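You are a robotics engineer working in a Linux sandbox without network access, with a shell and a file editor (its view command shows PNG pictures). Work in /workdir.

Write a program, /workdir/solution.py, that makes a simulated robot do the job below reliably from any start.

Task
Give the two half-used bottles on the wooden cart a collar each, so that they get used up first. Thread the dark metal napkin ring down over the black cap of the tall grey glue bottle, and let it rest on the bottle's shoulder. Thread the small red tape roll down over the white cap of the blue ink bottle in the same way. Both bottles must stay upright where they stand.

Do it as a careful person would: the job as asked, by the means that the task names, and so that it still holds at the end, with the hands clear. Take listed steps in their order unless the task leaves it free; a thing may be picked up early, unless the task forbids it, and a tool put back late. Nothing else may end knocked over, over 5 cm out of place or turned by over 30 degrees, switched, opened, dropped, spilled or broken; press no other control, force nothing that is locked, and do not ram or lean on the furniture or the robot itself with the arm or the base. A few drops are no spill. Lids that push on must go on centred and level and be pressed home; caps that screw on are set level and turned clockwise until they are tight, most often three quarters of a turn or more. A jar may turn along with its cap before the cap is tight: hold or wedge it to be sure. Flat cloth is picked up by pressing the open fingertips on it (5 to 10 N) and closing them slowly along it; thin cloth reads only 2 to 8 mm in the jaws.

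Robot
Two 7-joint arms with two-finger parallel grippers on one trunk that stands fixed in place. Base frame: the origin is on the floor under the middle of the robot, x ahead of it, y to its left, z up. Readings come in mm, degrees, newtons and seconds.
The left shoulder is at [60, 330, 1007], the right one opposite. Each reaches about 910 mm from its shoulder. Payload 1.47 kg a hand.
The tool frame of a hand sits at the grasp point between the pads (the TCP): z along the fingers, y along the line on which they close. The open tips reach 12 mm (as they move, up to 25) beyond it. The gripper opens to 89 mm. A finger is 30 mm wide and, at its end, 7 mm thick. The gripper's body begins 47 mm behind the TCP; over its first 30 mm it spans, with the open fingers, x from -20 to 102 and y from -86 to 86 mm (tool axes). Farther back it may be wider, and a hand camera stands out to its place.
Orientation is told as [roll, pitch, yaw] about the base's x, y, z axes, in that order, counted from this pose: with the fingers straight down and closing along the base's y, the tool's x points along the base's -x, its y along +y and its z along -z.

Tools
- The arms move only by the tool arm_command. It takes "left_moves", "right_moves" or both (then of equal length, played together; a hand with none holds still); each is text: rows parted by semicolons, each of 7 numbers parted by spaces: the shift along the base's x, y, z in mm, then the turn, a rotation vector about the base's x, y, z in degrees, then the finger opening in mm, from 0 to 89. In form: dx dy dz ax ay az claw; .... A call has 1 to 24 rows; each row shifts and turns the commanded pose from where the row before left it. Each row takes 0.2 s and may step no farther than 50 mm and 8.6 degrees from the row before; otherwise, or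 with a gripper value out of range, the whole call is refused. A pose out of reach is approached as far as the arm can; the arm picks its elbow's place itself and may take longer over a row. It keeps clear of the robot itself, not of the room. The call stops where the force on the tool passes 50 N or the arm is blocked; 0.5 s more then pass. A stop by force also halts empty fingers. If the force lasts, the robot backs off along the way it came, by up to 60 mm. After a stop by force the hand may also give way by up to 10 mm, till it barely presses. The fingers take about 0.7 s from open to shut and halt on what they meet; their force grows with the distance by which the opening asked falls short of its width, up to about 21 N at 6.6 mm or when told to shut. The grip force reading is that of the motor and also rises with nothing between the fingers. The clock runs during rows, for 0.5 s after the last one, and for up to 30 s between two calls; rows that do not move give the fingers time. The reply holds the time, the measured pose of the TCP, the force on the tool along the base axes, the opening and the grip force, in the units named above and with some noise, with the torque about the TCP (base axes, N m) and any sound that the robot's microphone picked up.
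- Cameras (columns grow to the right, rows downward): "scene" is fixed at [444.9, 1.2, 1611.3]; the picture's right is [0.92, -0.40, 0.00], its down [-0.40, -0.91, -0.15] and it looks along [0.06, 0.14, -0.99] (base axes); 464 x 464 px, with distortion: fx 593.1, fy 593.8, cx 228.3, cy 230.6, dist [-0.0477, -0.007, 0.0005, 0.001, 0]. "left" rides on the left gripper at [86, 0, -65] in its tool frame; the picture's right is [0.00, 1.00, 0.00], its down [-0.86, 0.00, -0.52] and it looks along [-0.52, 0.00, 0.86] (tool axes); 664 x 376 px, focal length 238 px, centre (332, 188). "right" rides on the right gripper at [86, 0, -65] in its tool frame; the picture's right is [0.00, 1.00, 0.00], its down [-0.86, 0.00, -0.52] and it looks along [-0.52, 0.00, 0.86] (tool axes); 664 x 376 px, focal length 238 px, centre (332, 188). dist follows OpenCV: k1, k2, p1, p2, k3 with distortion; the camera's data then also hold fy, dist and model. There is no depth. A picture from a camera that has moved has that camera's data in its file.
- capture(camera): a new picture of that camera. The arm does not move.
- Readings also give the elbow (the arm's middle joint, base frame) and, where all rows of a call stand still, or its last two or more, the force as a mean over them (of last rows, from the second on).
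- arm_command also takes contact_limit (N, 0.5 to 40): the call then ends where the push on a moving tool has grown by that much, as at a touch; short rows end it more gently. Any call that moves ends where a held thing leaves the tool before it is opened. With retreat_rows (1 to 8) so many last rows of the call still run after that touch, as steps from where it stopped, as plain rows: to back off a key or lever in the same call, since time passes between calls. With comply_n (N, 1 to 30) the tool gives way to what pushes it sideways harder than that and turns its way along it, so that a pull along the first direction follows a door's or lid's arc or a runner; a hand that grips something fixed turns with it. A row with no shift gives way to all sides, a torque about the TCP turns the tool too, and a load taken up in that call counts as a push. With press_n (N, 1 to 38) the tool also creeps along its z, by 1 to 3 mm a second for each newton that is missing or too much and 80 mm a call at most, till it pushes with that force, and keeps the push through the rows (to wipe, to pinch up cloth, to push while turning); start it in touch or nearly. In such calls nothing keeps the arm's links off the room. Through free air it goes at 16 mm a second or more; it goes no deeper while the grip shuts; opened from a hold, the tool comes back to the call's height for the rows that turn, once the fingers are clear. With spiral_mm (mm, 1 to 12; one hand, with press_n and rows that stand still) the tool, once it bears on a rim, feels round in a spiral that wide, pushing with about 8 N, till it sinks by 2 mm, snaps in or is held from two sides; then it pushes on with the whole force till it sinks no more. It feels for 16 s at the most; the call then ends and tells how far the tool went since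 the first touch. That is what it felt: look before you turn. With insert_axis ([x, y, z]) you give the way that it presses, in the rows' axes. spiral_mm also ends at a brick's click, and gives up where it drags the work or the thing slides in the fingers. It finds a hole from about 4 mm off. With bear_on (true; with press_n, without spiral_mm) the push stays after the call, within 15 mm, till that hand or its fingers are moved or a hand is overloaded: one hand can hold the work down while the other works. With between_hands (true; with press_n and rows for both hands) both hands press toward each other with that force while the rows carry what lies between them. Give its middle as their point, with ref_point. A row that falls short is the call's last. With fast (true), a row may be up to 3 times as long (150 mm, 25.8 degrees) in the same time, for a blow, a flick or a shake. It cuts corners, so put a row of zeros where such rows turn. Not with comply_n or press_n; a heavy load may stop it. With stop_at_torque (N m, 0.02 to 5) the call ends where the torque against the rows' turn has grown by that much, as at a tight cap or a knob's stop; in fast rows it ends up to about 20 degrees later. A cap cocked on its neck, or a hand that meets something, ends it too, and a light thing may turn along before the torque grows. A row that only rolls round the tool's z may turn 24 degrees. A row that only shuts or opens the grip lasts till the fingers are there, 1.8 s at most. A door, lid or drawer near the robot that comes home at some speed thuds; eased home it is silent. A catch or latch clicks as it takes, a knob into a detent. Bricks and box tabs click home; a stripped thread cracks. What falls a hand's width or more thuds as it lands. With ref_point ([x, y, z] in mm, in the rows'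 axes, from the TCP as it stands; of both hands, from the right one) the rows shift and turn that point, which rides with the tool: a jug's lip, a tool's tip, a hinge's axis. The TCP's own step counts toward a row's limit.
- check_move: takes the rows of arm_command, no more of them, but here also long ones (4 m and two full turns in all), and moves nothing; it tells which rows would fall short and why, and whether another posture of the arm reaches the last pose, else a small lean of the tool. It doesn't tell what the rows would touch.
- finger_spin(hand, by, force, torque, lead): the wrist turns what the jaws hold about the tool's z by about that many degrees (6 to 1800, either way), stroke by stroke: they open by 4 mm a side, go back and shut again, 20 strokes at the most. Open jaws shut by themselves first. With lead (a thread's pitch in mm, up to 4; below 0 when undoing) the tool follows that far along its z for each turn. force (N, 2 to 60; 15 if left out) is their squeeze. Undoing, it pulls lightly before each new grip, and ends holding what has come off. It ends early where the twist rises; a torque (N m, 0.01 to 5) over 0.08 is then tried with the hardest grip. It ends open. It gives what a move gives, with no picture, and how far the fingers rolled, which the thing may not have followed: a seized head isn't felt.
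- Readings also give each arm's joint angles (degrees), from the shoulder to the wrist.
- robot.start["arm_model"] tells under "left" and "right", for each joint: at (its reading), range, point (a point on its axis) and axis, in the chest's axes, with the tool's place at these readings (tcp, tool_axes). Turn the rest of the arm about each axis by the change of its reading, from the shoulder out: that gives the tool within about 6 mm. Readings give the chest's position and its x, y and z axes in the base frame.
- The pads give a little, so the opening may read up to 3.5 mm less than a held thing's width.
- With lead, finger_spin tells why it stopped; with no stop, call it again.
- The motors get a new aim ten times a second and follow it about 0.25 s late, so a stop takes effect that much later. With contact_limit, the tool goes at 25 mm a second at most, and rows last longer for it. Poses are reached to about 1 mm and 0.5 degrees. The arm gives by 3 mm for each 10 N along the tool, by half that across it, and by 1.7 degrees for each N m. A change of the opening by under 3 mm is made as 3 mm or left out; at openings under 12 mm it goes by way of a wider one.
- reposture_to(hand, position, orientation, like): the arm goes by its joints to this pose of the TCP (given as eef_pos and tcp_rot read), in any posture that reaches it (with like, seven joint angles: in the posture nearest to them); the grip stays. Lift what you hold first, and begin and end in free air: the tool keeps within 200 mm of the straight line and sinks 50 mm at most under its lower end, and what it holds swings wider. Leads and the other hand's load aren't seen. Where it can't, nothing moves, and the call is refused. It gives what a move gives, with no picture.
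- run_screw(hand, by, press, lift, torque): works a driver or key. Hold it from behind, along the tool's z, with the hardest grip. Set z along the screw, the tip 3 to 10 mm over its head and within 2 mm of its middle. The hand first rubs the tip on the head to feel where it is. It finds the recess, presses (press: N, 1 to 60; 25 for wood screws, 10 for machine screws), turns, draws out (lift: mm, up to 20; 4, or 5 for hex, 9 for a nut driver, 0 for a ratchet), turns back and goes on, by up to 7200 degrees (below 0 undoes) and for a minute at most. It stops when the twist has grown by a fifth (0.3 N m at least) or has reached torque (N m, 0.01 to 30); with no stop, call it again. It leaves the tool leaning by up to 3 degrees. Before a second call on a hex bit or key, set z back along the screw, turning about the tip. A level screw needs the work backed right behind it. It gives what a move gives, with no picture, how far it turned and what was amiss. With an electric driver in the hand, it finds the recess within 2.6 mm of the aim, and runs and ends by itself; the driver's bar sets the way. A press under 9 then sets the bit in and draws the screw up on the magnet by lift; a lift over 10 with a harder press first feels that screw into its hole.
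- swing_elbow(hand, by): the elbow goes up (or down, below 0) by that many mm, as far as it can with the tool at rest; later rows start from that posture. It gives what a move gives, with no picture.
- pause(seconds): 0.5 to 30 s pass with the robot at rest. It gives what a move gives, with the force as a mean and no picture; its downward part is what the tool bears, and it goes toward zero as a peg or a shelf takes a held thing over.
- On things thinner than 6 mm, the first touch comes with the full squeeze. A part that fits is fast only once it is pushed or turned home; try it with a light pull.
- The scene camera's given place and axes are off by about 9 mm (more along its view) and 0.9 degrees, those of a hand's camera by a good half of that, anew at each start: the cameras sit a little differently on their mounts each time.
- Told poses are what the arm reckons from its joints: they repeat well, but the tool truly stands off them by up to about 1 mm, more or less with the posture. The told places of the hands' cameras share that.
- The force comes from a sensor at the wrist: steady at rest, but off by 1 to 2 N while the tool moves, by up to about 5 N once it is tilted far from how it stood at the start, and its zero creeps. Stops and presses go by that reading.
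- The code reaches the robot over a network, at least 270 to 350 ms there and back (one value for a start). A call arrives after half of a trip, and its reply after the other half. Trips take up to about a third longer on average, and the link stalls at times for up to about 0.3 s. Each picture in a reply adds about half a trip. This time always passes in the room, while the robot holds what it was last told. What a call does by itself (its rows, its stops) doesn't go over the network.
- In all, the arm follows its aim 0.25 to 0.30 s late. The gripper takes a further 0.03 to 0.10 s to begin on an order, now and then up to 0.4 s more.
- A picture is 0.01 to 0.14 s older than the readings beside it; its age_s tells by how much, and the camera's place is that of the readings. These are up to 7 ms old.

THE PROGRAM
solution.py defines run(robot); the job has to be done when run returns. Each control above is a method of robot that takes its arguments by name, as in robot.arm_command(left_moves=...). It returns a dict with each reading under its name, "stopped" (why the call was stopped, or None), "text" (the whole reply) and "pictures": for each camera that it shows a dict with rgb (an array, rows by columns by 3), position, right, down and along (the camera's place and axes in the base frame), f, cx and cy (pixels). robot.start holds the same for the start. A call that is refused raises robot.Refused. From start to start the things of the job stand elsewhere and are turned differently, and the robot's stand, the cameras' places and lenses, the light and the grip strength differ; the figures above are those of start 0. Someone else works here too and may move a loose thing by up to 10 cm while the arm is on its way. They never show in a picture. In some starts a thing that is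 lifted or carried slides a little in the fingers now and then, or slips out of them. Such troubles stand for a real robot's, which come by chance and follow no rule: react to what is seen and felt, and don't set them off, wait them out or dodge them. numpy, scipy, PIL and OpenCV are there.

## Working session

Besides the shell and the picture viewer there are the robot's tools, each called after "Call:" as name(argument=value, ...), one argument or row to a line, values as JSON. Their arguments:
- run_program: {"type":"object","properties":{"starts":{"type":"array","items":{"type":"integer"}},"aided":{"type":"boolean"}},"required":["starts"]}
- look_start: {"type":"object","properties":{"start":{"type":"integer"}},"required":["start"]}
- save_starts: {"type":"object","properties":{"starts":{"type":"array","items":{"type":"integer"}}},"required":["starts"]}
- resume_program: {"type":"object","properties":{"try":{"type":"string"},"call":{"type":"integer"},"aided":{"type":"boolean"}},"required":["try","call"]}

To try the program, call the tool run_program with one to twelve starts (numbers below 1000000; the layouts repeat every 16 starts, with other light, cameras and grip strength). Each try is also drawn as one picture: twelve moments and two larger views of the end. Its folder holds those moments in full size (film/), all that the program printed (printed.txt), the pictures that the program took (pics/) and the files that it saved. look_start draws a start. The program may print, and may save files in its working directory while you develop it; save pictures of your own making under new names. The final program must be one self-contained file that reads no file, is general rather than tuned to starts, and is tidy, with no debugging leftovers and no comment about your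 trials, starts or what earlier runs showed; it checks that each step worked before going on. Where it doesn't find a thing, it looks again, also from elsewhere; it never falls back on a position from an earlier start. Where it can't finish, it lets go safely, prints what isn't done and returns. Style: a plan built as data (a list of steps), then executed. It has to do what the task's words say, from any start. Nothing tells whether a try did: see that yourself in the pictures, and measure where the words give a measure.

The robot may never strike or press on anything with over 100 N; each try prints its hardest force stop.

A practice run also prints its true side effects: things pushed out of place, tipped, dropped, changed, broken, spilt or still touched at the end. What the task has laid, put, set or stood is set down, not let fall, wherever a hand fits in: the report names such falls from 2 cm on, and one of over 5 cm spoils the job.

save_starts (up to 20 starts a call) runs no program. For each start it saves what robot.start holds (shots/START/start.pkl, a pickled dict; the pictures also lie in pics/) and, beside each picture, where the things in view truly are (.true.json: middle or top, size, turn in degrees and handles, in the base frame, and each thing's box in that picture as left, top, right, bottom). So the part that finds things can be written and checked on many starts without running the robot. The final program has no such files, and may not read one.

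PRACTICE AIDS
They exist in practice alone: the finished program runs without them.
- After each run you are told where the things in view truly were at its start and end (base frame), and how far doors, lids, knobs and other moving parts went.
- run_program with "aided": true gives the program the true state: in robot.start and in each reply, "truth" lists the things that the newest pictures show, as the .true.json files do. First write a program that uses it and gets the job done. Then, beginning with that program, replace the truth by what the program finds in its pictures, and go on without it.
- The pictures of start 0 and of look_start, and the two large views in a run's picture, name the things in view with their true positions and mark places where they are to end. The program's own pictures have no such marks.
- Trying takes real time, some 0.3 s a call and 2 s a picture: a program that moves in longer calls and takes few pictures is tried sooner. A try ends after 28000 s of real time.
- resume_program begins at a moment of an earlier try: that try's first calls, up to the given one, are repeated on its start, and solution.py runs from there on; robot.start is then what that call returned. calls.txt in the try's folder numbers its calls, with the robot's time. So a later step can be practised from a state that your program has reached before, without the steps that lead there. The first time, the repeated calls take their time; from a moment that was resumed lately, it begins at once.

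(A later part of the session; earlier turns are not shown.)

```bash
cd /workdir && cat src/p2_see.py
```

```text
# ---------------------------------------------------------------- the hand's shape

def fingertip(gap):
    """How far the fingertips reach beyond the TCP at this opening."""
    return 24.6 - 13.0 * (gap / 89.0) ** 2


def finger_blocks(gap):
    """Pads and their links as blocks (low corner, high corner) in the tool frame."""
    side, tip = gap / 2, fingertip(gap)
    blocks = np.array([[[-15.5, side, tip - 38], [15.5, side + 7.5, tip]],
                       [[-10, side, tip - 48], [10, side + 14, tip - 8]],
                       [[-15, side - 4, tip - 62], [15, side + 24, tip - 40]],
                       [[-12, side, tip - 78], [12, side + 38, tip - 56]],
                       [[-9, 30, -90], [9, side + 48, tip - 66]]])
    return np.vstack([blocks, blocks * [1, -1, 1]])


def block_points(block, spacing):
    """Points spread over the faces of a block."""
    points = grid(*(np.linspace(a, b, max(2, int(abs(b - a) / spacing) + 1)) for a, b in zip(*block)))
    return points[(np.isclose(points, block[0]) | np.isclose(points, block[1])).any(1)]


@lru_cache(None)
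def hand_points(gap):
    """Points all over the hand in the tool frame: fingers, body, camera and wrist."""
    body = np.array([[[-29, -52, -85], [29, 52, -47]], [[-38, -52, -150], [38, 52, -85]],
                     [[-58, -19, -127], [-30, 19, -83]], [[30, -16, -135], [90, 16, -85]],
                     [[70, -16, -105], [110, 16, -52]]], float)
    wrist = [56 * spokes(np.radians(np.arange(0, 360, 20))) - depth * UP for depth in range(150, 300, 20)]
    return np.vstack([block_points(block, 11) for block in (*finger_blocks(gap), *body)] + wrist)


# ---------------------------------------------------------------- pictures

CAMERA_MOUNT = Frame(np.array([86.0, 0.0, -65.0]),
                     unit(np.array([[0, 1, 0], [-0.856, 0, -0.517], [-0.517, 0, 0.856]])).T)
# Straight edges of an open finger that its camera sees; y counts from the pad's face.
FINGER_EDGES = (((-14.5, -0.2, 6.5), (-14.5, -0.2, -22.5), 24), ((11.0, -0.2, 11.0), (-11.0, -0.2, 11.0), 14),
                ((14.8, 6.0, 10.9), (14.8, 2.5, 10.9), 4), ((16.1, 6.3, -1.5), (16.1, 6.3, 8.5), 10),
                ((7.9, 13.4, -22.5), (7.9, 13.4, -7.5), 16))
# Mean and spread of (log brightness, log green/red, log blue/red), counted from the cart's wood.
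COLOURS = {"wood": ((-0.1, 0.0, 0.0), (0.45, 0.08, 0.17)),
           "olive": ((-0.8, 0.15, 0.28), (0.52, 0.12, 0.23)),
           "red": ((-0.3, -0.65, -0.24), (0.7, 0.22, 0.28)),
           "grey": ((0.55, 0.38, 0.80), (0.45, 0.10, 0.20)),
           "black": ((-0.35, 0.35, 0.72), (0.3, 0.08, 0.18)),
           "blue": ((0.05, 0.70, 1.65), (0.6, 0.28, 0.42)),
           "white": ((0.95, 0.38, 0.76), (0.3, 0.09, 0.17)),
           "dark green": ((-0.4, 0.48, 0.77), (0.35, 0.08, 0.16))}
CONTRAST = np.array([[0.33, 0.33, 0.33], [1.2, -1.2, 0], [0.5, 0.5, -1.0]], np.float32).T


def sample(image, pixels):
    """The image's values at fractional pixel places, in an array of any shape."""
    flat = pixels.reshape(-1, 2).astype(np.float32)
    padded = np.concatenate([flat, np.zeros((512 - len(flat) % 512, 2), np.float32)])
    values = cv2.remap(image, padded.reshape(-1, 512, 2), None, cv2.INTER_LINEAR,
                       borderMode=cv2.BORDER_REPLICATE)
    channels = image.shape[2:]
    return values.reshape(-1, *channels)[:len(flat)].reshape(*pixels.shape[:-1], *channels)


class Picture:
    """A picture with its lens; points are given in the camera's frame."""

    def __init__(self, rgb, lens):
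        self.image = rgb.astype(np.float32)
        self.focal, self.centre = lens["f"], np.array([lens["cx"], lens["cy"]]) - 0.5

    def project(self, points):
        return self.focal * points[..., :2] / np.maximum(points[..., 2:], 5.0) + self.centre

    def within(self, pixels):
        rows, columns = self.image.shape[:2]
        return (pixels > 3).all(-1) & (pixels < [columns - 4, rows - 4]).all(-1)

    def normals(self, points, tangents):
        return unit(self.project(points + 0.1 * tangents) - self.project(points))[:, ::-1] * [-1, 1]

    def nearest_edges(self, pixels, normals, reach):
        """For each pixel, how far along its normal the likeliest edge lies, and how clear it is."""
        steps = np.arange(-reach - 1.5, reach + 1.6, 0.5)
        lines = pixels[:, None] + steps[:, None] * normals[:, None]
        colours = sum(sample(self.image, lines + k * normals[:, None, ::-1] * [1, -1]) for k in (-1, 0, 1)) / 3
        change = np.linalg.norm((colours[:, 4:] - colours[:, :-4]) @ CONTRAST, axis=-1)
        change /= colours.mean((1, 2))[:, None] + 20
        before, here, after, steps = change[:, :-2], change[:, 1:-1], change[:, 2:], steps[3:-3]
        peaks = np.where((here >= before) & (here > after), here, 0)
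        best = np.arange(len(pixels)), np.argmax(np.sqrt(peaks) * np.exp(-0.5 * (steps / reach) ** 2), 1)
        bend = np.minimum(before[best] - 2 * here[best] + after[best], -1e-6)
        offsets = steps[best[1]] + np.clip(0.25 * (before[best] - after[best]) / bend, -0.5, 0.5)
        return offsets, np.clip((peaks[best] - 0.04) / 0.14, 0, 1)

    def fit(self, edges, guess, slack, reaches=(5, 3, 2, 2)):
        """Move a body till its edges lie on the picture's. Gives its frame and the share that fits.

        edges(frame) gives visible points and tangents in the body's own frame; slack is the
        likely error of the guess along and about the body's axes.
        """
        frame, total, stiffness = guess, np.zeros(6), 1 / np.maximum(slack, 1e-3) ** 2
        for reach in reaches:
            points, tangents = edges(frame)
            if len(points) < 15:
                return frame, 0.0
            pixels = self.project(frame.out(points))
            normals = self.normals(frame.out(points), tangents @ frame.axes.T)
            offsets, clarity = self.nearest_edges(pixels, normals, reach)
            motions = [*np.eye(3), *(np.cross(axis, points) for axis in np.radians(np.eye(3)))]
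            slopes = np.stack([np.sum((self.project(frame.out(points + 0.01 * m)) - pixels) * normals, 1) * 100
                               for m in motions], 1)
            step = np.zeros(6)
            for scale in reach * np.array([1, 0.5, 0.3, 0.25, 0.25]):
                weighted = slopes.T * clarity / (1 + ((offsets - slopes @ step) / scale) ** 2)
                step = np.linalg.solve(weighted @ slopes + np.diag(stiffness), weighted @ offsets - stiffness * total)
            total += step
            frame = guess @ Frame(total[:3], turn(total[3:]))
        return frame, float(np.mean(clarity * (np.abs(offsets - slopes @ step) < 1.1)))


def camera_mount(pictures, gap):
    """Where a hand's camera sits in the tool frame, from the outline of its open fingers."""
    picture = Picture(np.max([p["rgb"] for p in pictures], 0), pictures[0])
    points, tangents = [], []
    for side in (1, -1):
        for start, end, count in FINGER_EDGES:
            line = (np.linspace(start, end, count) + [0, gap / 2, 0]) * [1, side, 1]
            points.append(line)
            tangents.append(np.tile(side * unit(line[1] - line[0]), (count, 1)))
    points, tangents = np.vstack(points), np.vstack(tangents)
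    tool = CAMERA_MOUNT.inverse()
    outward = 3 * picture.normals(tool.out(points), tangents @ tool.axes.T)
    light = np.log(picture.image.mean(2) + 10)
    light = np.minimum(light, np.percentile(light, 40))
    shifts = grid(np.arange(-15, 15.1, 1.5), np.arange(-15, 15.1, 1.5), np.arange(-27, 27.1, 3))
    pixels = picture.project(tool.out(points) + shifts[:, None])
    contrast = (sample(light, pixels + outward) - sample(light, pixels - outward)) * picture.within(pixels)

    def edges(frame):
        shown = picture.within(picture.project(frame.out(points)))
        return points[shown], tangents[shown]

    tool, support = picture.fit(edges, tool.shifted(shifts[np.argmax(contrast.mean(1))]), [9, 9, 9, 1.5, 1.5, 1.5])
    return tool.inverse(), support


class View(Picture):
    """A hand camera's picture, placed in the base frame."""

    def __init__(self, picture, tool, gap, mount, wood):
        super().__init__(picture["rgb"], picture)
        self.tool, self.camera, self.wood = tool, tool @ mount, wood
        logs = np.log(cv2.GaussianBlur(self.image, (0, 0), 0.8) + 6)
        self.tint = np.dstack([logs.mean(2), logs[..., 1] - logs[..., 0], logs[..., 2] - logs[..., 0]])
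        self.fingers = np.zeros(logs.shape[:2], np.uint8)
        for block in finger_blocks(gap):
            corners = self.project(mount.into(block_points(block, np.inf))).round().astype(np.int32)
            cv2.fillConvexPoly(self.fingers, cv2.convexHull(corners), 1)
        self.fingers = cv2.dilate(self.fingers, np.ones((7, 7), np.uint8))

    def pixels(self, points):
        return self.project(self.camera.into(points))

    def shows(self, points, others=(), fingers=True):
        """Which points are in the picture, hidden neither by the fingers nor by the other things."""
        pixels = self.pixels(points)
        shown = self.within(pixels)
        if fingers:
            shown &= sample(self.fingers, pixels) == 0
        for thing, frame in others:
            shown &= ~hidden(points, self.camera.at, thing, frame, 1.5)
        return shown

    def likeness(self, colour, points):
        """From 0 to 1: how much the picture has that colour at these points."""
        mean, spread = np.float32(COLOURS[colour])
        distance = np.sum(((sample(self.tint, self.pixels(points)) - self.wood - mean) / spread) ** 2, -1)
        return 1 / (1 + (distance / 2.5) ** 3)

    def edges(self, thing, frame, others, fingers=True):
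        """The visible edge points and tangents of a thing at frame, and the share that nothing covers."""
        points, tangents = outline(thing, frame.into(self.camera.at))
        facing = ~hidden(frame.out(points), self.camera.at, thing, frame, -0.3)
        shown = facing & self.shows(frame.out(points), others, fingers)
        return points[shown], tangents[shown], shown.sum() / max(facing.sum(), 1)

    def locate(self, thing, guess, slack, others=(), fingers=True):
        """Fit the thing's outline near the guess. Gives its frame and the share of the outline that fits."""
        frame, support = self.fit(lambda f: self.edges(thing, self.camera @ f, others, fingers)[:2],
                                  self.camera.inverse() @ guess, slack)
        return self.camera @ frame, support

    def colour_match(self, thing, feet, others=()):
        """For each place of the foot, from 0 to 1: how well the colours suit the upright thing."""
        toward = unit((self.camera.at - feet) * [1, 1, 0])
        axes = np.stack([toward, np.cross(UP, toward), np.broadcast_to(UP, toward.shape)], 1)
        around, front = spokes(np.radians(np.arange(0, 360, 36))), spokes(np.radians([-60, -30, 0, 30, 60]))
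        if thing.bore:
            top = around * (thing.radius + thing.bore) / 2 + thing.height * UP
            parts = [(thing.colour, np.vstack([top, front * (thing.radius - 1) + thing.height / 2 * UP])),
                     ("wood", around * (thing.radius + 12) + thing.height / 2 * UP)]
        else:
            body = front * (thing.radius - 2)
            parts = [(thing.cap_colour, around * thing.profile[-1][0] * 0.7 + (thing.height - 2) * UP),
                     (thing.colour, np.vstack([body + (thing.profile[1][1] - drop) * UP for drop in (0, 10)])),
                     ("wood", front * (thing.radius + 10))]
        match = np.ones(len(feet))
        for colour, offsets in parts:
            points = feet[:, None] + offsets @ axes
            shown = self.shows(points.reshape(-1, 3), others).reshape(len(feet), -1)
            match *= (np.sum(self.likeness(colour, points) * shown, 1) + 0.3) / (shown.sum(1) + 1)
        return match ** (1 / len(parts))


def wood_tint(views):
    """The tint of the cart's wood, which fills most of the middle of these views."""
    points = grid(np.arange(590, 710, 6.0), np.arange(-150, 150, 6.0), [CART_TOP])
    return np.median(np.vstack([sample(view.tint, view.pixels(points[view.shows(points)])) for view in views]), 0)


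# ---------------------------------------------------------------- the cart

class Cart:
    """A map of the cart's top: the row of tall boxes at its back and the flat bags on it."""
    CELL = 3.0
    XS, YS = np.arange(420.0, 961.0, CELL), np.arange(-345.0, 346.0, CELL)
    BOX_HEIGHT, LID_OVERHANG, BAG_HEIGHT = 240.0, 3.0, 30.0

    def __init__(self, views):
        self.cells = grid(self.XS, self.YS, [CART_TOP])

        def merged(measure, height=0.0):
            points = self.cells + height * UP
            seen = np.array([view.shows(points) for view in views])
            total = np.sum(seen * [measure(view, points) for view in views], 0)
            return ((total + 0.05) / (seen.sum(0) + 0.1)).reshape(len(self.XS), -1)

        self.wood = merged(lambda view, points: view.likeness("wood", points))
        pale = merged(lambda view, points: (sample(view.tint, view.pixels(points))[:, 2] > view.wood[2] + 0.22)
                      * (1 - view.likeness("dark green", points)))
        bags = merged(lambda view, points: view.likeness("dark green", points), self.BAG_HEIGHT)
        self.back = self.find_back(pale)
        self.to_boxes = self.signed_distance(self.XS[:, None] >= self.back - self.LID_OVERHANG)
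        self.to_bags = self.signed_distance(self.largest_patch(ndimage.binary_opening(bags > 0.6, np.ones((15, 15)))))

    def find_back(self, pale):
        """For each y, the x at which the wood ends at the foot of the boxes: a line with few steps."""
        def mean_over(layer, first, last):
            padded = np.pad(layer, ((40, 40), (0, 0)), mode="edge")
            return np.mean([padded[40 + k:40 + k + len(layer)] for k in range(first, last + 1)], 0)

        foot = (np.sqrt(mean_over(self.wood, -2, -1) * mean_over(pale, 0, 1))
                * mean_over(self.wood, -12, -1) * mean_over(pale * (1 - self.wood), 0, 40) ** 2).T
        jumps = np.abs(self.XS[:, None] - self.XS)
        price = np.minimum(0.6 * jumps, 3.0 + 0.17 * jumps)
        totals = [foot[0]]
        for column in foot[1:]:
            totals.append(column + np.max(totals[-1] - price, 1))
        line = [totals[-1].argmax()]
        for total in totals[-2::-1]:
            line.append(np.argmax(total - price[line[-1]]))
        if totals[-1].max() < 12:
            raise Setback("the boxes at the back of the cart were not made out")
        return ndimage.minimum_filter1d(self.XS[line[::-1]] - self.CELL / 2, 7)

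    @staticmethod
    def largest_patch(mask):
        patch = np.zeros(mask.shape, np.uint8)
        contours = cv2.findContours(np.uint8(mask), cv2.RETR_EXTERNAL, cv2.CHAIN_APPROX_SIMPLE)[0]
        if contours:
            cv2.fillConvexPoly(patch, cv2.convexHull(max(contours, key=cv2.contourArea)), 1)
        return patch > 0

    def signed_distance(self, taken):
        if not taken.any():
            return np.full(taken.shape, 500.0)
        outside, inside = ndimage.distance_transform_edt(~taken), ndimage.distance_transform_edt(taken)
        return np.where(taken, 0.5 - inside, outside - 0.5) * self.CELL

    def read(self, layer, points):
        return sample(np.float32(layer), (points[..., 1::-1] - [self.YS[0], self.XS[0]]) / self.CELL)

    def places_for(self, thing):
        return self.cells[self.read(self.to_boxes, self.cells) > thing.radius - 10]

    def room(self, points):
        """How far the nearest of the points stays from the boxes and the bags."""
        height = points[:, 2] - CART_TOP
        return min(np.maximum(self.read(self.to_boxes, points), height - self.BOX_HEIGHT).min(),
                   np.maximum(self.read(self.to_bags, points), height - self.BAG_HEIGHT).min())
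```

```bash
cd /workdir && cat src/p3_find.py src/p4_arm.py
```

```text
# ---------------------------------------------------------------- finding things

ON_CART = (8, 8, 1, 0, 0, 0)
ON_SHOULDER = (2, 2, 2, 2, 2, 0)
IN_FINGERS = (2, 0.5, 1, 0.3, 3, 0)


@dataclass(frozen=True)
class Sighting:
    """A fit of a thing in a view, with marks from 0 to 1."""
    frame: Frame
    support: float     # share of its visible outline that lies on edges of the picture
    colour: float      # how well the colours suit it
    share: float       # share of its outline that nothing covers

    @property
    def score(self):
        return self.support * self.colour * self.share ** 0.5

    @property
    def confirms(self):
        return self.share > 0.3 and self.support > 0.6 and self.colour > (0.15 if self.support > 0.8 else 0.35)

    @property
    def refutes(self):
        return self.share > 0.6 and (self.support < 0.35 or self.support < 0.7 and self.colour < 0.25)


def sight(view, thing, foot, others):
    """Fit a thing that stands upright near this place."""
    frame, support = view.locate(thing, Frame(np.append(foot[:2], CART_TOP)), ON_CART, others)
    return Sighting(frame, support, view.colour_match(thing, frame.at[None], others)[0],
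                    view.edges(thing, frame, others)[2])


def sight_collar(view, ring, seat, others):
    """Fit a ring that rests on a bottle near this seat."""
    frame, support = view.locate(ring, Frame(seat), ON_SHOULDER, others)
    top = frame.out(spokes(np.radians(np.arange(0, 360, 20))) * (ring.radius + ring.bore) / 2 + ring.height * UP)
    shown = view.shows(top, others)
    colour = np.sum(view.likeness(ring.colour, top) * shown) / (shown.sum() + 1)
    return Sighting(frame, support, colour, view.edges(ring, frame, others)[2])


def search(view, thing, cart, others):
    """The best sighting of a thing that stands upright anywhere on the cart, or None."""
    feet = cart.places_for(thing)
    feet = feet[view.within(view.pixels(feet + thing.height / 2 * UP))]
    match = view.colour_match(thing, feet) if len(feet) else np.zeros(1)
    sightings = []
    while len(sightings) < 5 and match.max() > 0.4:
        foot = feet[match.argmax()]
        match = match * (np.linalg.norm(feet - foot, axis=1) > 7)
        first = sight(view, thing, foot, others)
        sightings.append(sight(view, thing, first.frame.at, others) if first.support > 0.3 else first)
    good = [s for s in sightings if s.support > 0.6 and s.colour > 0.45 and s.share > 0.5]
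    return max(good, key=lambda s: s.score, default=None)


def measure_hold(view, ring, hold):
    """Where the ring sits in the tool frame now, given where it sat, and the share of its outline that fits."""
    slides = [(0, 0), (4, 0), (-4, 0), (0, -4), (0, 3), (4, -4), (-4, -4), (0, -8)]
    fits = [view.locate(ring, view.tool @ hold @ Frame(np.array([ahead, 0.0, up])), IN_FINGERS, fingers=False)
            for ahead, up in slides]
    best = max(fits, key=lambda fit: fit[1])
    frame, support = best if best[1] > fits[0][1] + 0.06 else fits[0]
    return view.tool.inverse() @ frame, support


# ---------------------------------------------------------------- an arm

OPEN = 89.0
REST_JOINTS = [25, -33, -19, 131, -10, 80, -169]


class Arm:
    """One arm with its gripper and its camera."""

    def __init__(self, robot, hand):
        self.robot, self.hand = robot, hand
        self.side = 1 if hand == "left" else -1
        self.shoulder = np.array(robot.start["chest position"]) + [60, 330 * self.side, 0]
        self.rest = Pose(np.array([380.0, 330.0 * self.side, 1050.0]), 25.0 * self.side)
        self.pose, self.opening = None, OPEN
        self.mount = self.wood = None
        self.read(robot.start)
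        self.commanded = self.tool

    def read(self, reply):
        axes = Rotation.from_euler("xyz", reply[f"{self.hand}_tcp_rot"], degrees=True).as_matrix() @ FINGERS_DOWN
        self.tool = Frame(np.array(reply[f"{self.hand}_eef_pos"], float), axes)
        self.gap = reply[f"{self.hand}_finger_gap"]

    def reset_posture(self):
        """Go to rest by the joints, into a posture far from their limits."""
        self.read(self.robot.reposture_to(hand=self.hand, position=self.rest.at.tolist(),
                                          orientation=[0, 0, self.rest.yaw], like=REST_JOINTS))
        self.pose, self.commanded = self.rest, self.tool
        if np.linalg.norm(self.tool.at - self.rest.at) > 15:
            raise Setback(f"the {self.hand} arm did not get to its resting place")

    def unwound(self, yaw, place):
        """The same yaw, in the one turn that the last joint can reach above this place."""
        ahead = np.degrees(np.arctan2(*(place - self.shoulder)[1::-1]))
        return ahead + self.side * (self.side * (yaw - ahead) % 360)

    def stretch(self, pose):
        """How far the arm has to stretch for the pose: 0 within easy reach, 1 at full length."""
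        to_shoulder = pose.frame.into(self.shoulder) + 247 * UP
        return max(0, (np.hypot(np.hypot(*to_shoulder[:2]) - 76, to_shoulder[2]) - 575) / 63)

    def strain(self, pose):
        """How near the pose lies to the limits of the arm's length and of its last joint, from 0 to 1."""
        to_shoulder = pose.frame.into(self.shoulder)
        roll = self.side * np.degrees(np.arctan2(to_shoulder[1], to_shoulder[0])) % 360
        return max(self.stretch(pose), (24 - roll) / 14, (roll - 250) / 90)

    def rows(self, poses):
        rows, last = [], self.commanded
        for pose in poses:
            swing = Rotation.from_matrix(pose.frame.axes @ last.axes.T).as_rotvec(degrees=True)
            rows.append(" ".join(f"{value:.3f}" for value in (*(pose.at - last.at), *swing, self.opening)))
            last = pose.frame
        return {f"{self.hand}_moves": ";".join(rows)}

    def reaches(self, *poses):
        """Ask the robot whether the arm can go through these poses."""
        way = [p for a, b in zip((self.pose, *poses), poses) for p in a.way_to(b, 400, 75)]
        return f"{self.hand} hand would fall short" not in self.robot.check_move(**self.rows(way))

    def follow(self, poses, touch=None):
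        """Go through the poses, a row each, and come to rest. Tells whether the way was free."""
        poses = [*poses, poses[-1]]
        limit = {"contact_limit": touch} if touch else {}
        for first in range(0, len(poses), 24):
            part = poses[first:first + 24]
            reply = self.robot.arm_command(**self.rows(part), **limit)
            self.read(reply)
            miss = self.tool.at - part[-1].at
            if reply["stopped"] or np.linalg.norm(miss) > 4:
                near = min(part, key=lambda p: np.linalg.norm(p.at - self.tool.at)
                           + 100 * np.linalg.norm(p.frame.axes - self.tool.axes))
                self.pose, self.commanded = Pose(self.tool.at, near.yaw, near.lean), self.tool
                return False
            self.pose = part[-1]
            twist = Rotation.from_matrix(self.tool.axes @ self.pose.frame.axes.T).as_rotvec(degrees=True)
            self.commanded = Frame(self.pose.at + 0.25 * miss, turn(0.25 * twist) @ self.pose.frame.axes)
        return True

    def move(self, *goals, step=35.0, touch=None):
        way = [p for a, b in zip((self.pose, *goals), goals) for p in a.way_to(b, step, 7.0)]
        if not self.follow(way, touch):
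            raise Setback(f"the {self.hand} hand was stopped on its way")

    def set_fingers(self, opening):
        self.opening = opening
        rows = ";".join([f"0 0 0 0 0 0 {opening:.1f}"] * 4)
        self.read(self.robot.arm_command(**{f"{self.hand}_moves": rows}))

    def shoot(self):
        """A picture with the tool's pose and the fingers' gap."""
        return self.robot.capture(camera=self.hand)["pictures"][self.hand], self.tool, self.gap

    def view(self):
        return View(*self.shoot(), self.mount, self.wood)

    def overview(self):
        """Views of the cart from three sides; the open fingers in them tell how the camera sits."""
        side, shots = self.side, []
        self.set_fingers(OPEN)
        for x, y, yaw, lean in ((560, 110, 0, 0), (580, -60, -15, 10), (590, -25, 75, 0)):
            self.move(Pose(np.array([x, 30 + side * y, 1005.0]), side * yaw, lean))
            shots.append(self.shoot())
        mount, support = camera_mount([shot[0] for shot in shots], self.gap)
        if support < 0.6:
            raise Setback(f"the {self.hand} camera does not show its fingers clearly")
        self.mount, self.wood = mount, wood_tint([View(*shot, mount, None) for shot in shots])
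        return [View(*shot, mount, self.wood) for shot in shots]
```

```bash
cd /workdir && cat src/p5_plan.py
```

```text
# ---------------------------------------------------------------- choosing poses

TRAVEL_HEIGHT = 900.0      # the hand and a held ring pass over the bottles here
TIP_HEIGHT = 2.2           # of the lowest corner of the pads over a gripped ring's foot
LEANS = (0, 8, 15, 22, 30, -12)
AMPLE_ROOM, FAIR_ROOM, LEAST_ROOM = 22.0, 7.0, 0.0


def approach_opening(ring):
    return 2 * ring.radius + 14


def planned_hold(ring, lean):
    """The ring's frame in the tool frame when a hand with this lean takes it from above, by its outside."""
    side = -1 if lean < 0 else 1
    axes = Pose(np.zeros(3), 0, lean).frame.axes
    corner = np.array([-side * (15 - 0.3 * abs(lean)), 0, TIP_HEIGHT])
    return Frame(corner - axes @ [side * 15, 0, fingertip(2 * ring.radius)], axes).inverse()


def pose_for(hold, foot, yaw):
    """The tool's pose that has a ring, held that way, level with its foot at this place."""
    lean = np.degrees(np.arctan2(-hold.axes[0, 2], -hold.axes[2, 2]))
    return Pose(foot - Pose(foot, yaw, lean).frame.axes @ hold.at, yaw, lean)


def distance_to(thing, frame, points):
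    """How far the nearest of the points stays from the thing and from what lies under it."""
    radius, height = np.hypot(*(points[:, :2] - frame.at[:2]).T), points[:, 2] - frame.at[2]
    columns = [(thing.radius, thing.profile[-2][1] - 3), thing.profile[-1]] if thing.seat else [thing.profile[-1]]
    return min(np.maximum(radius - r, height - top).min() for r, top in columns)


@dataclass(frozen=True)
class Option:
    """A pose of the tool, the room that it leaves around the hand, and its merit."""
    pose: Pose
    room: float
    merit: float


class Scene:
    """What is known of the cart and of where the things stand."""

    def __init__(self, cart):
        self.cart, self.places = cart, {}
        self.failures = []     # (arm, pose) where the arm fell short or met something

    def others(self, *things):
        return [(thing, frame) for thing, frame in self.places.items() if thing not in things]

    def seat(self, bottle):
        return self.places[bottle].at + bottle.seat * UP

    def is_collar(self, ring):
        return ring in self.places and self.places[ring].at[2] > CART_TOP + 40

    def track(self, view, thing, in_hand):
        """Bring a thing's place up to date from a view. Tells whether the view shows it."""
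        others, known = self.others(thing) + in_hand, self.places.get(thing)
        there = known and (sight_collar if self.is_collar(thing) else sight)(view, thing, known.at, others)
        found = there if there and there.confirms else None
        if not found and BOTTLE_FOR.get(thing) in self.places:
            collar = sight_collar(view, thing, self.seat(BOTTLE_FOR[thing]), others)
            found = collar if collar.confirms and collar.share > 0.5 else None
        if not found:
            found = search(view, thing, self.cart, others)
            if found and there and not there.refutes and found.score < 0.5:
                found = None
        if found:
            self.places[thing] = found.frame
        elif there and there.refutes:
            del self.places[thing]
        return bool(found)

    def room(self, pose, opening, ignore=()):
        points = pose.frame.out(hand_points(opening))
        return min([self.cart.room(points)] + [distance_to(*other, points) for other in self.others(*ignore)])

    def options(self, arm, ring, hold, foot, ignore):
        """The ways to have the ring's foot at this place, best first."""
        options = []
        for yaw in range(0, 360, 10):
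            pose = pose_for(hold, foot, arm.unwound(yaw, foot))
            strain = max(arm.strain(pose), arm.strain(pose.at_least(TRAVEL_HEIGHT + 20)))
            room = self.room(pose, approach_opening(ring), (ring, *ignore)) if strain < 1 else -np.inf
            if room > LEAST_ROOM:
                effort = 4 * strain ** 2 + 0.14 * abs(pose.lean) + 0.012 * abs(pose.yaw)
                failures = sum(other is arm and failed.is_like(pose) for other, failed in self.failures)
                options.append(Option(pose, room, min(room, AMPLE_ROOM) - effort - 12 * failures))
        return sorted(options, key=lambda option: -option.merit)

    def transfers(self, arms, ring, source, target, ignore=()):
        """The ways to take the ring at source and bring it level to target, best first."""
        transfers = []
        for arm in arms:
            for lean in LEANS:
                hold = planned_hold(ring, lean)
                takes = self.options(arm, ring, hold, source, ())
                puts = takes and self.options(arm, ring, hold, target, ignore)
                if puts:
                    transfers.append(Transfer(arm, hold, takes, puts))
        return sorted(transfers, key=lambda transfer: -transfer.merit)

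    def free_spots(self, ring, count):
        """Places on the bare wood, well apart, with the most room for a ring and a hand."""
        cells, cart = self.cart.cells, self.cart
        to_boxes = cart.read(cart.to_boxes, cells)
        room = np.minimum.reduce([to_boxes, 2 * (215 - to_boxes), 1.5 * cart.read(cart.to_bags, cells),
                                  2 * (230 - np.abs(cells[:, 1]))]
                                 + [np.linalg.norm((cells - frame.at)[:, :2], axis=1) - thing.radius
                                    for thing, frame in self.others(ring)])
        room = np.minimum(room, 90) - 0.15 * np.abs(cells[:, 1]) + 0.02 * to_boxes
        spots = []
        while len(spots) < count and room.max() > 20:
            spots.append(cells[room.argmax()])
            room = np.where(np.linalg.norm(cells - spots[-1], axis=1) < 35, 0, room)
        return spots

    def route(self, arm, goal):
        """Poses that lead to the goal at travel height; the hand draws back where it needs room or reach to turn."""
        high = arm.pose.at_least(TRAVEL_HEIGHT), goal.at_least(TRAVEL_HEIGHT)

        def room_along(poses):
            return min(self.cart.room(pose.frame.out(hand_points(arm.opening))) for pose in poses)

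        room, stretch = min(room_along(high) - 3, 20), max(0.9, *map(arm.stretch, high)) + 0.1
        for limit in range(860, 400, -20):
            way = [high[0], *(pose.shifted([min(limit - pose.at[0], 0), 0, 0]) for pose in high), high[1]]
            poses = [p for a, b in zip(way, way[1:]) for p in a.way_to(b, 20, 10)]
            if max(map(arm.stretch, poses)) <= stretch and room_along(poses) >= room:
                return [*way, goal]
        raise Setback(f"no free way for the {arm.hand} hand was found")


@dataclass(frozen=True)
class Transfer:
    """An arm and a hold with the options for taking a ring and for putting it."""
    arm: Arm
    hold: Frame
    takes: list
    puts: list

    @property
    def room(self):
        return min(self.takes[0].room, self.puts[0].room)

    @property
    def merit(self):
        merits = self.takes[0].merit, self.puts[0].merit
        return min(merits) + 0.2 * max(merits)
```

```bash
cd /workdir && cat src/p6_job.py; cat src/dev_tail.py; cat src/dev_drop.py
```

```text
# ---------------------------------------------------------------- the steps

TOUCH, LIGHT_TOUCH = 5.0, 2.5      # N
# Where to aim in turn, toward the camera and across, while the ring keeps catching on the cap.
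NUDGES = ((0, 0), (1.6, 0), (-1.6, 0), (0, 1.4), (0, -1.4), (3.2, 0), (-3.2, 0))


class Job:
    """The state of the work and the steps that carry it on. A step that fails raises Setback."""

    def __init__(self, robot):
        self.arms = [Arm(robot, "left"), Arm(robot, "right")]
        self.arm = self.arms[0]            # the arm at work; the other one rests
        self.scene = None
        self.ring = self.hold = None       # the ring in the hand, and its frame in the tool frame
        self.option = None                 # how the hand is to stand at the bottle

    # -- moving and looking

    def travel(self, goal):
        self.arm.move(*self.scene.route(self.arm, goal), step=22 if self.ring else 40)

    def lower(self, goal, step):
        """Bring the hand down near things, stopping at a touch."""
        if not self.arm.follow(self.arm.pose.way_to(goal, step, 7), TOUCH):
            self.scene.failures.append((self.arm, goal))
            raise Setback(f"the {self.arm.hand} hand was stopped on its way down")

    def rest(self):
        if np.linalg.norm(self.arm.pose.at - self.arm.rest.at) > 20:
            self.travel(self.arm.pose.at_least(1000))
            self.travel(self.arm.rest)

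    def use(self, arm):
        if arm is not self.arm:
            self.rest()
            self.arm = arm
        if arm.mount is None:
            views = arm.overview()
            self.scene = self.scene or Scene(Cart(views))
            for view in views:
                self.take_in(view)

    def take_in(self, view):
        """Bring the hold and the places up to date. Gives the things that the view shows."""
        in_hand = []
        if self.ring:
            hold, support = measure_hold(view, self.ring, self.hold)
            if support > 0.4:
                self.hold = hold
            in_hand = [(self.ring, view.tool @ self.hold)]
        return [thing for thing in THINGS if thing is not self.ring and self.scene.track(view, thing, in_hand)]

    def look(self):
        if self.ring and not self.grips(self.ring):
            raise Setback(f"the {self.ring.name} is no longer in the fingers")
        return self.take_in(self.arm.view())

    def lookouts(self):
        """Poses from which the arm at work sees the cart from different sides."""
        arm, cart = self.arm, self.scene.cart
        for y, yaw in ((60, 10), (-90, 0), (0, 80), (170, 20), (-130, 60), (100, 130), (0, 180), (60, 270)):
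            at = np.array([np.interp(arm.side * y, cart.YS, cart.back) - 140, arm.side * y, 940])
            pose = Pose(at, arm.unwound(arm.side * yaw, at))
            if arm.strain(pose) < 1 and self.scene.room(pose, arm.opening) > 10:
                yield pose

    def look_around(self, satisfied):
        """Look from one place after another, with the other hand too if need be, till satisfied(things seen)."""
        for arm in sorted(self.arms, key=lambda arm: arm is not self.arm)[:1 if self.ring else 2]:
            self.use(arm)
            for pose in self.lookouts():
                self.travel(pose)
                if satisfied(self.look()):
                    return True
        return False

    def grips(self, ring):
        return -4.5 < self.arm.gap - 2 * ring.radius < 3

    def reachable(self, options):
        """The best of the options that the robot says it can reach."""
        for option in options[:6]:
            if self.arm.reaches(*self.scene.route(self.arm, option.pose.at_least(TRAVEL_HEIGHT + 20)), option.pose):
                return option
            self.scene.failures.append((self.arm, option.pose))
        raise Setback(f"the {self.arm.hand} hand has no pose with enough room there")

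    def renewed(self, option, ring, hold, foot, ignore=()):
        """The option's pose for the places as they are now; it has to be nearly as it was."""
        pose = pose_for(hold, foot, option.pose.yaw)
        room = self.scene.room(pose, approach_opening(ring), (ring, *ignore))
        if np.linalg.norm(pose.at - option.pose.at) > 15 or room < min(option.room - 4, FAIR_ROOM):
            raise Setback("things no longer stand as they did")
        return pose

    def require(self, *things):
        for thing in things:
            if thing not in self.scene.places and thing is not self.ring:
                raise Setback(f"the {thing.name} is not in sight")

    # -- handling a ring

    def pick_up(self, ring, transfer):
        self.use(transfer.arm)
        arm, known = self.arm, list(self.scene.places)
        option = self.reachable(transfer.takes)
        pose = option.pose
        arm.set_fingers(approach_opening(ring))
        self.travel(pose.at_least(TRAVEL_HEIGHT))
        for height in (35, 0, None):
            self.look()
            self.require(*known)
            pose = self.renewed(option, ring, transfer.hold, self.scene.places[ring].at)
            if height is not None:
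                self.lower(pose.shifted(height * UP), 12 if height else 4)
        foot = self.scene.places[ring].at
        if np.linalg.norm((pose.at - arm.tool.at)[:2]) > 4:
            raise Setback(f"the {ring.name} does not lie between the fingers")
        arm.set_fingers(2 * ring.radius - 8)
        if not self.grips(ring):
            raise Setback(f"the fingers closed to {arm.gap:.0f} mm, which is not the {ring.name}'s width")
        del self.scene.places[ring]
        self.ring, self.hold = ring, Frame(arm.tool.into(foot) * [1, 0, 1], transfer.hold.axes)
        self.look()
        self.travel(arm.pose.at_least(TRAVEL_HEIGHT))

    def foot(self):
        """Where the held ring's foot is."""
        return self.arm.tool.out(self.hold.at)

    def creep(self, pose, *stretches):
        """Go down from pose by (distance, step) stretches. Tells whether something was touched."""
        way = [pose]
        for distance, step in stretches:
            way += way[-1].way_to(way[-1].shifted(-distance * UP), step, 7)
        touched = not self.arm.follow(way, LIGHT_TOUCH)
        if not self.grips(self.ring):
            raise Setback(f"the {self.ring.name} is no longer in the fingers")
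        return touched

    def release(self):
        ring, self.ring = self.ring, None
        self.scene.places[ring] = Frame(self.foot())
        self.arm.set_fingers(approach_opening(ring))
        self.arm.move(self.arm.pose.shifted(45 * UP), step=8, touch=TOUCH)

    def set_down(self, spot=None):
        """Put the held ring on the cart, at the given spot or at a free one."""
        ring = self.ring
        self.look()
        spots = [spot] if spot is not None else self.scene.free_spots(ring, 8)
        options = [option for spot in spots for option in self.scene.options(self.arm, ring, self.hold, spot, ())[:2]]
        option = self.reachable(sorted(options, key=lambda option: -option.merit))
        spot = option.pose.frame.out(self.hold.at)
        self.travel(option.pose.at_least(TRAVEL_HEIGHT))
        for height in (40, 6):
            self.look()
            pose = self.renewed(option, ring, self.hold, spot).shifted(height * UP)
            if any(distance_to(*other, spot[None]) < ring.radius + 5 for other in self.scene.others()):
                raise Setback("the spot for the ring is taken")
            self.lower(pose, 8)
        if not self.creep(pose, (14, 1.5)):
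            raise Setback(f"the {ring.name} did not touch the cart")
        self.release()
        self.look()

    def best_transfer(self, ring, source, arms):
        bottle = BOTTLE_FOR[ring]
        return next(iter(self.scene.transfers(arms, ring, source, self.scene.seat(bottle), (bottle,))), None)

    def over_cap(self, bottle, height, nudge=(0, 0)):
        """The pose that has the held ring centred at this height over the cap."""
        pose = self.renewed(self.option, self.ring, self.hold, self.scene.seat(bottle), (bottle,))
        sideways = turn(pose.yaw * UP) @ [-nudge[0], nudge[1], 0]
        return pose.shifted(sideways + (bottle.height - bottle.seat + height) * UP)

    def look_at(self, bottle):
        known = list(self.scene.places)
        seen = self.look()
        self.require(*known)
        return bottle in seen

    # -- the steps of the plan

    def get_ready(self):
        for arm in self.arms:
            arm.reset_posture()

    def survey(self):
        self.use(self.arm)

    def find_things(self, ring, bottle):
        def all_known(_=None):
            return all(thing in self.scene.places or thing is self.ring for thing in THINGS)

        if not all_known():
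            self.look_around(all_known)
        self.require(ring, bottle)

    def bring_within_reach(self, ring, bottle):
        """Where no hand can both take the ring and thread it with fair room, first move it to a better spot."""
        scene = self.scene
        if self.ring:
            if self.ring is ring and scene.options(self.arm, ring, self.hold, scene.seat(bottle), (bottle,)):
                return
            self.set_down()
            self.require(ring, bottle)
        source = scene.places[ring].at
        direct = self.best_transfer(ring, source, self.arms)
        if direct and direct.room >= FAIR_ROOM:
            return
        relays = [(first, self.best_transfer(ring, spot, self.arms), spot) for spot in scene.free_spots(ring, 8)
                  for first in scene.transfers(self.arms, ring, source, spot)[:1]]
        relays = [(first, second, spot) for first, second, spot in relays
                  if second and (not direct or min(first.room, second.room) > direct.room + 3)]
        if relays:
            first, _, spot = max(relays, key=lambda relay: relay[0].merit + relay[1].merit)
            self.pick_up(ring, first)
            self.set_down(spot)

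    def take_ring(self, ring, bottle):
        if not self.ring:
            self.require(ring, bottle)
            transfer = self.best_transfer(ring, self.scene.places[ring].at, self.arms)
            if not transfer:
                raise Setback(f"no hand can take the {ring.name} and reach the {bottle.name}")
            self.pick_up(ring, transfer)

    def carry_to_bottle(self, ring, bottle):
        self.look()
        self.require(bottle)
        self.option = self.reachable(self.scene.options(self.arm, ring, self.hold, self.scene.seat(bottle), (bottle,)))
        self.travel(self.over_cap(bottle, 42))
        if not self.look_at(bottle):
            del self.scene.places[bottle]
            raise Setback(f"the {bottle.name} is not seen under the ring")

    def thread_ring(self, ring, bottle):
        for nudge in NUDGES:
            for _ in range(3):
                self.lower(self.over_cap(bottle, 9, nudge), 6)
                self.look_at(bottle)
                if np.linalg.norm((self.over_cap(bottle, 9, nudge).at - self.arm.tool.at)[:2]) < 1.5:
                    break
            depth = bottle.height - bottle.seat
            touched = self.creep(self.over_cap(bottle, 4, nudge), (9, 1.5), (depth - 9, 3), (10, 1.5))
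            above_seat = self.foot()[2] - self.scene.seat(bottle)[2]
            if touched and above_seat < 6:
                return
            if not touched:
                self.look()
                raise Setback(f"the {ring.name} met no shoulder")
            self.arm.move(self.arm.pose.shifted((depth + 5 - above_seat) * UP), step=4)
        raise Setback(f"the {ring.name} keeps catching on the cap")

    def let_go(self, ring, bottle):
        self.release()

    def check_collar(self, ring, bottle):
        def both_seen(seen):
            return ring in seen and bottle in seen

        if not both_seen(self.look()):
            self.look_around(both_seen)
        if not self.collared(ring, bottle):
            raise Setback(f"the {ring.name} is not seen on the {bottle.name}")

    def clear_hands(self):
        if self.ring:
            self.set_down()
        self.rest()

    # -- between the steps

    def collared(self, ring, bottle):
        places = self.scene.places
        return ring in places and bottle in places and np.linalg.norm(places[ring].at - self.scene.seat(bottle)) < 8

    def recover(self):
        """After a setback: make sure of what the hand holds, and lift it clear."""
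        arm = self.arm
        if not self.scene:
            return
        if self.ring:
            arm.set_fingers(arm.opening)
            if not self.grips(self.ring):
                self.ring = None
        elif arm.gap > arm.opening + 2:
            arm.set_fingers(min(arm.gap + 14, OPEN))
        arm.follow(arm.pose.way_to(arm.pose.at_least(TRAVEL_HEIGHT), 15, 7))


# ---------------------------------------------------------------- the plan

@dataclass(frozen=True)
class Stage:
    """Steps that reach one aim. After a setback they begin again, up to so many times."""
    aim: str
    steps: tuple
    things: tuple = ()
    attempts: int = 3


COLLAR_STEPS = (Job.find_things, Job.bring_within_reach, Job.take_ring, Job.carry_to_bottle,
                Job.thread_ring, Job.let_go, Job.check_collar)
PLAN = [Stage("bring the arms to rest", (Job.get_ready,)),
        Stage("survey the cart", (Job.survey,)),
        Stage("thread the napkin ring onto the glue bottle", COLLAR_STEPS, (NAPKIN_RING, GLUE_BOTTLE), 10),
        Stage("thread the tape roll onto the ink bottle", COLLAR_STEPS, (TAPE_ROLL, INK_BOTTLE), 10),
        Stage("clear the hands", (Job.clear_hands,))]


def carry_out(stage, job, robot):
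    """Tells whether the stage reached its aim."""
    for _ in range(stage.attempts):
        try:
            for step in stage.steps:
                step(job, *stage.things)
            return True
        except (Setback, robot.Refused) as setback:
            print(f"{stage.aim}: {setback}")
            job.recover()
    return False


def run(robot):
    job = Job(robot)
    for stage in PLAN:
        if not carry_out(stage, job, robot):
            print(f"NOT DONE: {stage.aim}")


# ======== development wrapper (not part of the final program)
import pickle as _pk, time as _tm, traceback as _tb
_LOG = []; _F = open("trace.txt", "w")
np.set_printoptions(suppress=True, precision=2, linewidth=220)
def _p(*a): print(*a, file=_F); _F.flush()
class _Rec:
    def __init__(s, r): s._r = r; s.start = r.start; s.Refused = r.Refused; s.n = 0; _LOG.append(("start", {}, {k: v for k, v in r.start.items() if k != "pictures"}))
    def __getattr__(s, name):
        def f(**k):
            s.n += 1
            r = getattr(s._r, name)(**k); _LOG.append((name, k, r))
            if name in ("arm_command", "reposture_to"):
                h = k.get("hand") or ("left" if "left_moves" in k else "right")
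                _p(" #%d" % s.n, h[0], r["time_s"], r[h + "_eef_pos"], r[h + "_tcp_rot"], "gap", r[h + "_finger_gap"], "F", r[h + "_ft_force"], "M", r[h + "_moment"], r["stopped"] or "", r.get("sound", ""))
            if name == "check_move" and "fall short" in r["text"]: _p(" #%d" % s.n, r["text"][:300])
            return r
        return f
def _wrap(cls, name, after=None):
    old = getattr(cls, name)
    def new(self, *a, **k):
        if after is None: _p(name, *[getattr(x, "name", "") for x in a])
        r = old(self, *a, **k)
        if after: after(self, r, *a)
        return r
    new.__name__ = name; setattr(cls, name, new); return new
def _seen(j, r, v):
    _p("  look", sum(l[0] == "capture" for l in _LOG), *["%s%s%s" % (t.name[:4], "" if t in r else "?", j.scene.places[t].at if t in j.scene.places else "-") for t in THINGS if t is not j.ring],
       *(["hold", j.hold.at, "lean %.1f" % pose_for(j.hold, np.zeros(3), 0).lean, "sup %.2f" % _S[0], "foot", j.foot()] if j.ring else []))
_S = [0]; _mh = measure_hold
def measure_hold(*a):
    r = _mh(*a); _S[0] = r[1]; return r
_wrap(Job, "take_in", _seen)
_VIEWS = []; _ti = Job.take_in
def _take_in(j, v):
    fr = lambda f: (f.at, f.axes)
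    d = dict(rgb=v.image.astype(np.uint8), f=v.focal, c=v.centre + .5, tool=fr(v.tool), mount=fr(j.arm.mount), wood=v.wood, gap=j.arm.gap, hand=j.arm.hand,
             before={t.name: fr(f) for t, f in j.scene.places.items()}, ring=j.ring and j.ring.name, hold=j.ring and fr(j.hold), n=sum(l[0] == "capture" for l in _LOG), cart={k: getattr(j.scene.cart, k) for k in ("back", "to_boxes", "to_bags")})
    _VIEWS.append(d); r = _ti(j, v)
    d.update(after={t.name: fr(f) for t, f in j.scene.places.items()}, seen=[t.name for t in r], hold2=j.ring and fr(j.hold)); return r
Job.take_in = _take_in
_wrap(Job, "reachable", lambda j, o, *_: _p("  option", j.arm.hand, "yaw %.0f lean %.0f room %.0f strain %.1f" % (o.pose.yaw, o.pose.lean, o.room, j.arm.strain(o.pose))))
_wrap(Job, "creep", lambda j, t, *_: _p("  creep touched", t, "foot", j.foot()))
for _n in ("pick_up", "set_down", "recover", "look_around", "release"): _wrap(Job, _n)
_run = run
def run(robot):
    t = _tm.process_time()
    try: _run(_Rec(robot))
    except Exception: _p(_tb.format_exc()); print(_tb.format_exc()[-900:])
    finally:
        _p("cpu %.0f" % (_tm.process_time() - t)); _pk.dump(_VIEWS, open("views.pkl", "wb"))

# ---- drop experiment
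_rng = np.random.default_rng(int(_tm.time())); _N = {}; _travel = Job.travel
def _drop_travel(j, goal):
    arm = j.arm
    if j.ring and _N.get(j.ring, 0) < 5 and np.linalg.norm((goal.at - arm.pose.at)[:2]) > 20:
        _N[j.ring] = _N.get(j.ring, 0) + 1
        way = j.scene.route(arm, goal); way = [p for a, b in zip([arm.pose] + way, way) for p in a.way_to(b, 22, 7)]
        k = _rng.integers(1, len(way) + 1); arm.follow(way[:max(k - 3, 1)]); part = way[max(k - 3, 0):k + 1]
        rows = arm.rows(part)[arm.hand + "_moves"].split(";"); rows[-2:] = [r.rsplit(" ", 1)[0] + " 60" for r in rows[-2:]]
        arm.read(arm.robot.arm_command(**{arm.hand + "_moves": ";".join(rows)})); arm.pose = part[-1]; arm.commanded = arm.tool
        r = arm.robot.pause(seconds=2); _p("DROP", j.ring.name, "at", part[-1].at[:2].round(), [(t["name"][:4], t["centre"], t["size"]) for t in arm.robot.capture(camera="scene").get("truth", []) if t["name"][-4:] == j.ring.name[-4:]])
        raise Setback("dropped")
    _travel(j, goal)
Job.travel = _drop_travel
PLAN[2:4] = [Stage(s.aim, s.steps, s.things, 16) for s in PLAN[2:4]]
def print(*a, **k): _p("SAY", *[str(x).split(": ")[-1] for x in a]) if "file" not in k else k["file"].write(" ".join(map(str, a)) + "\n")
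```

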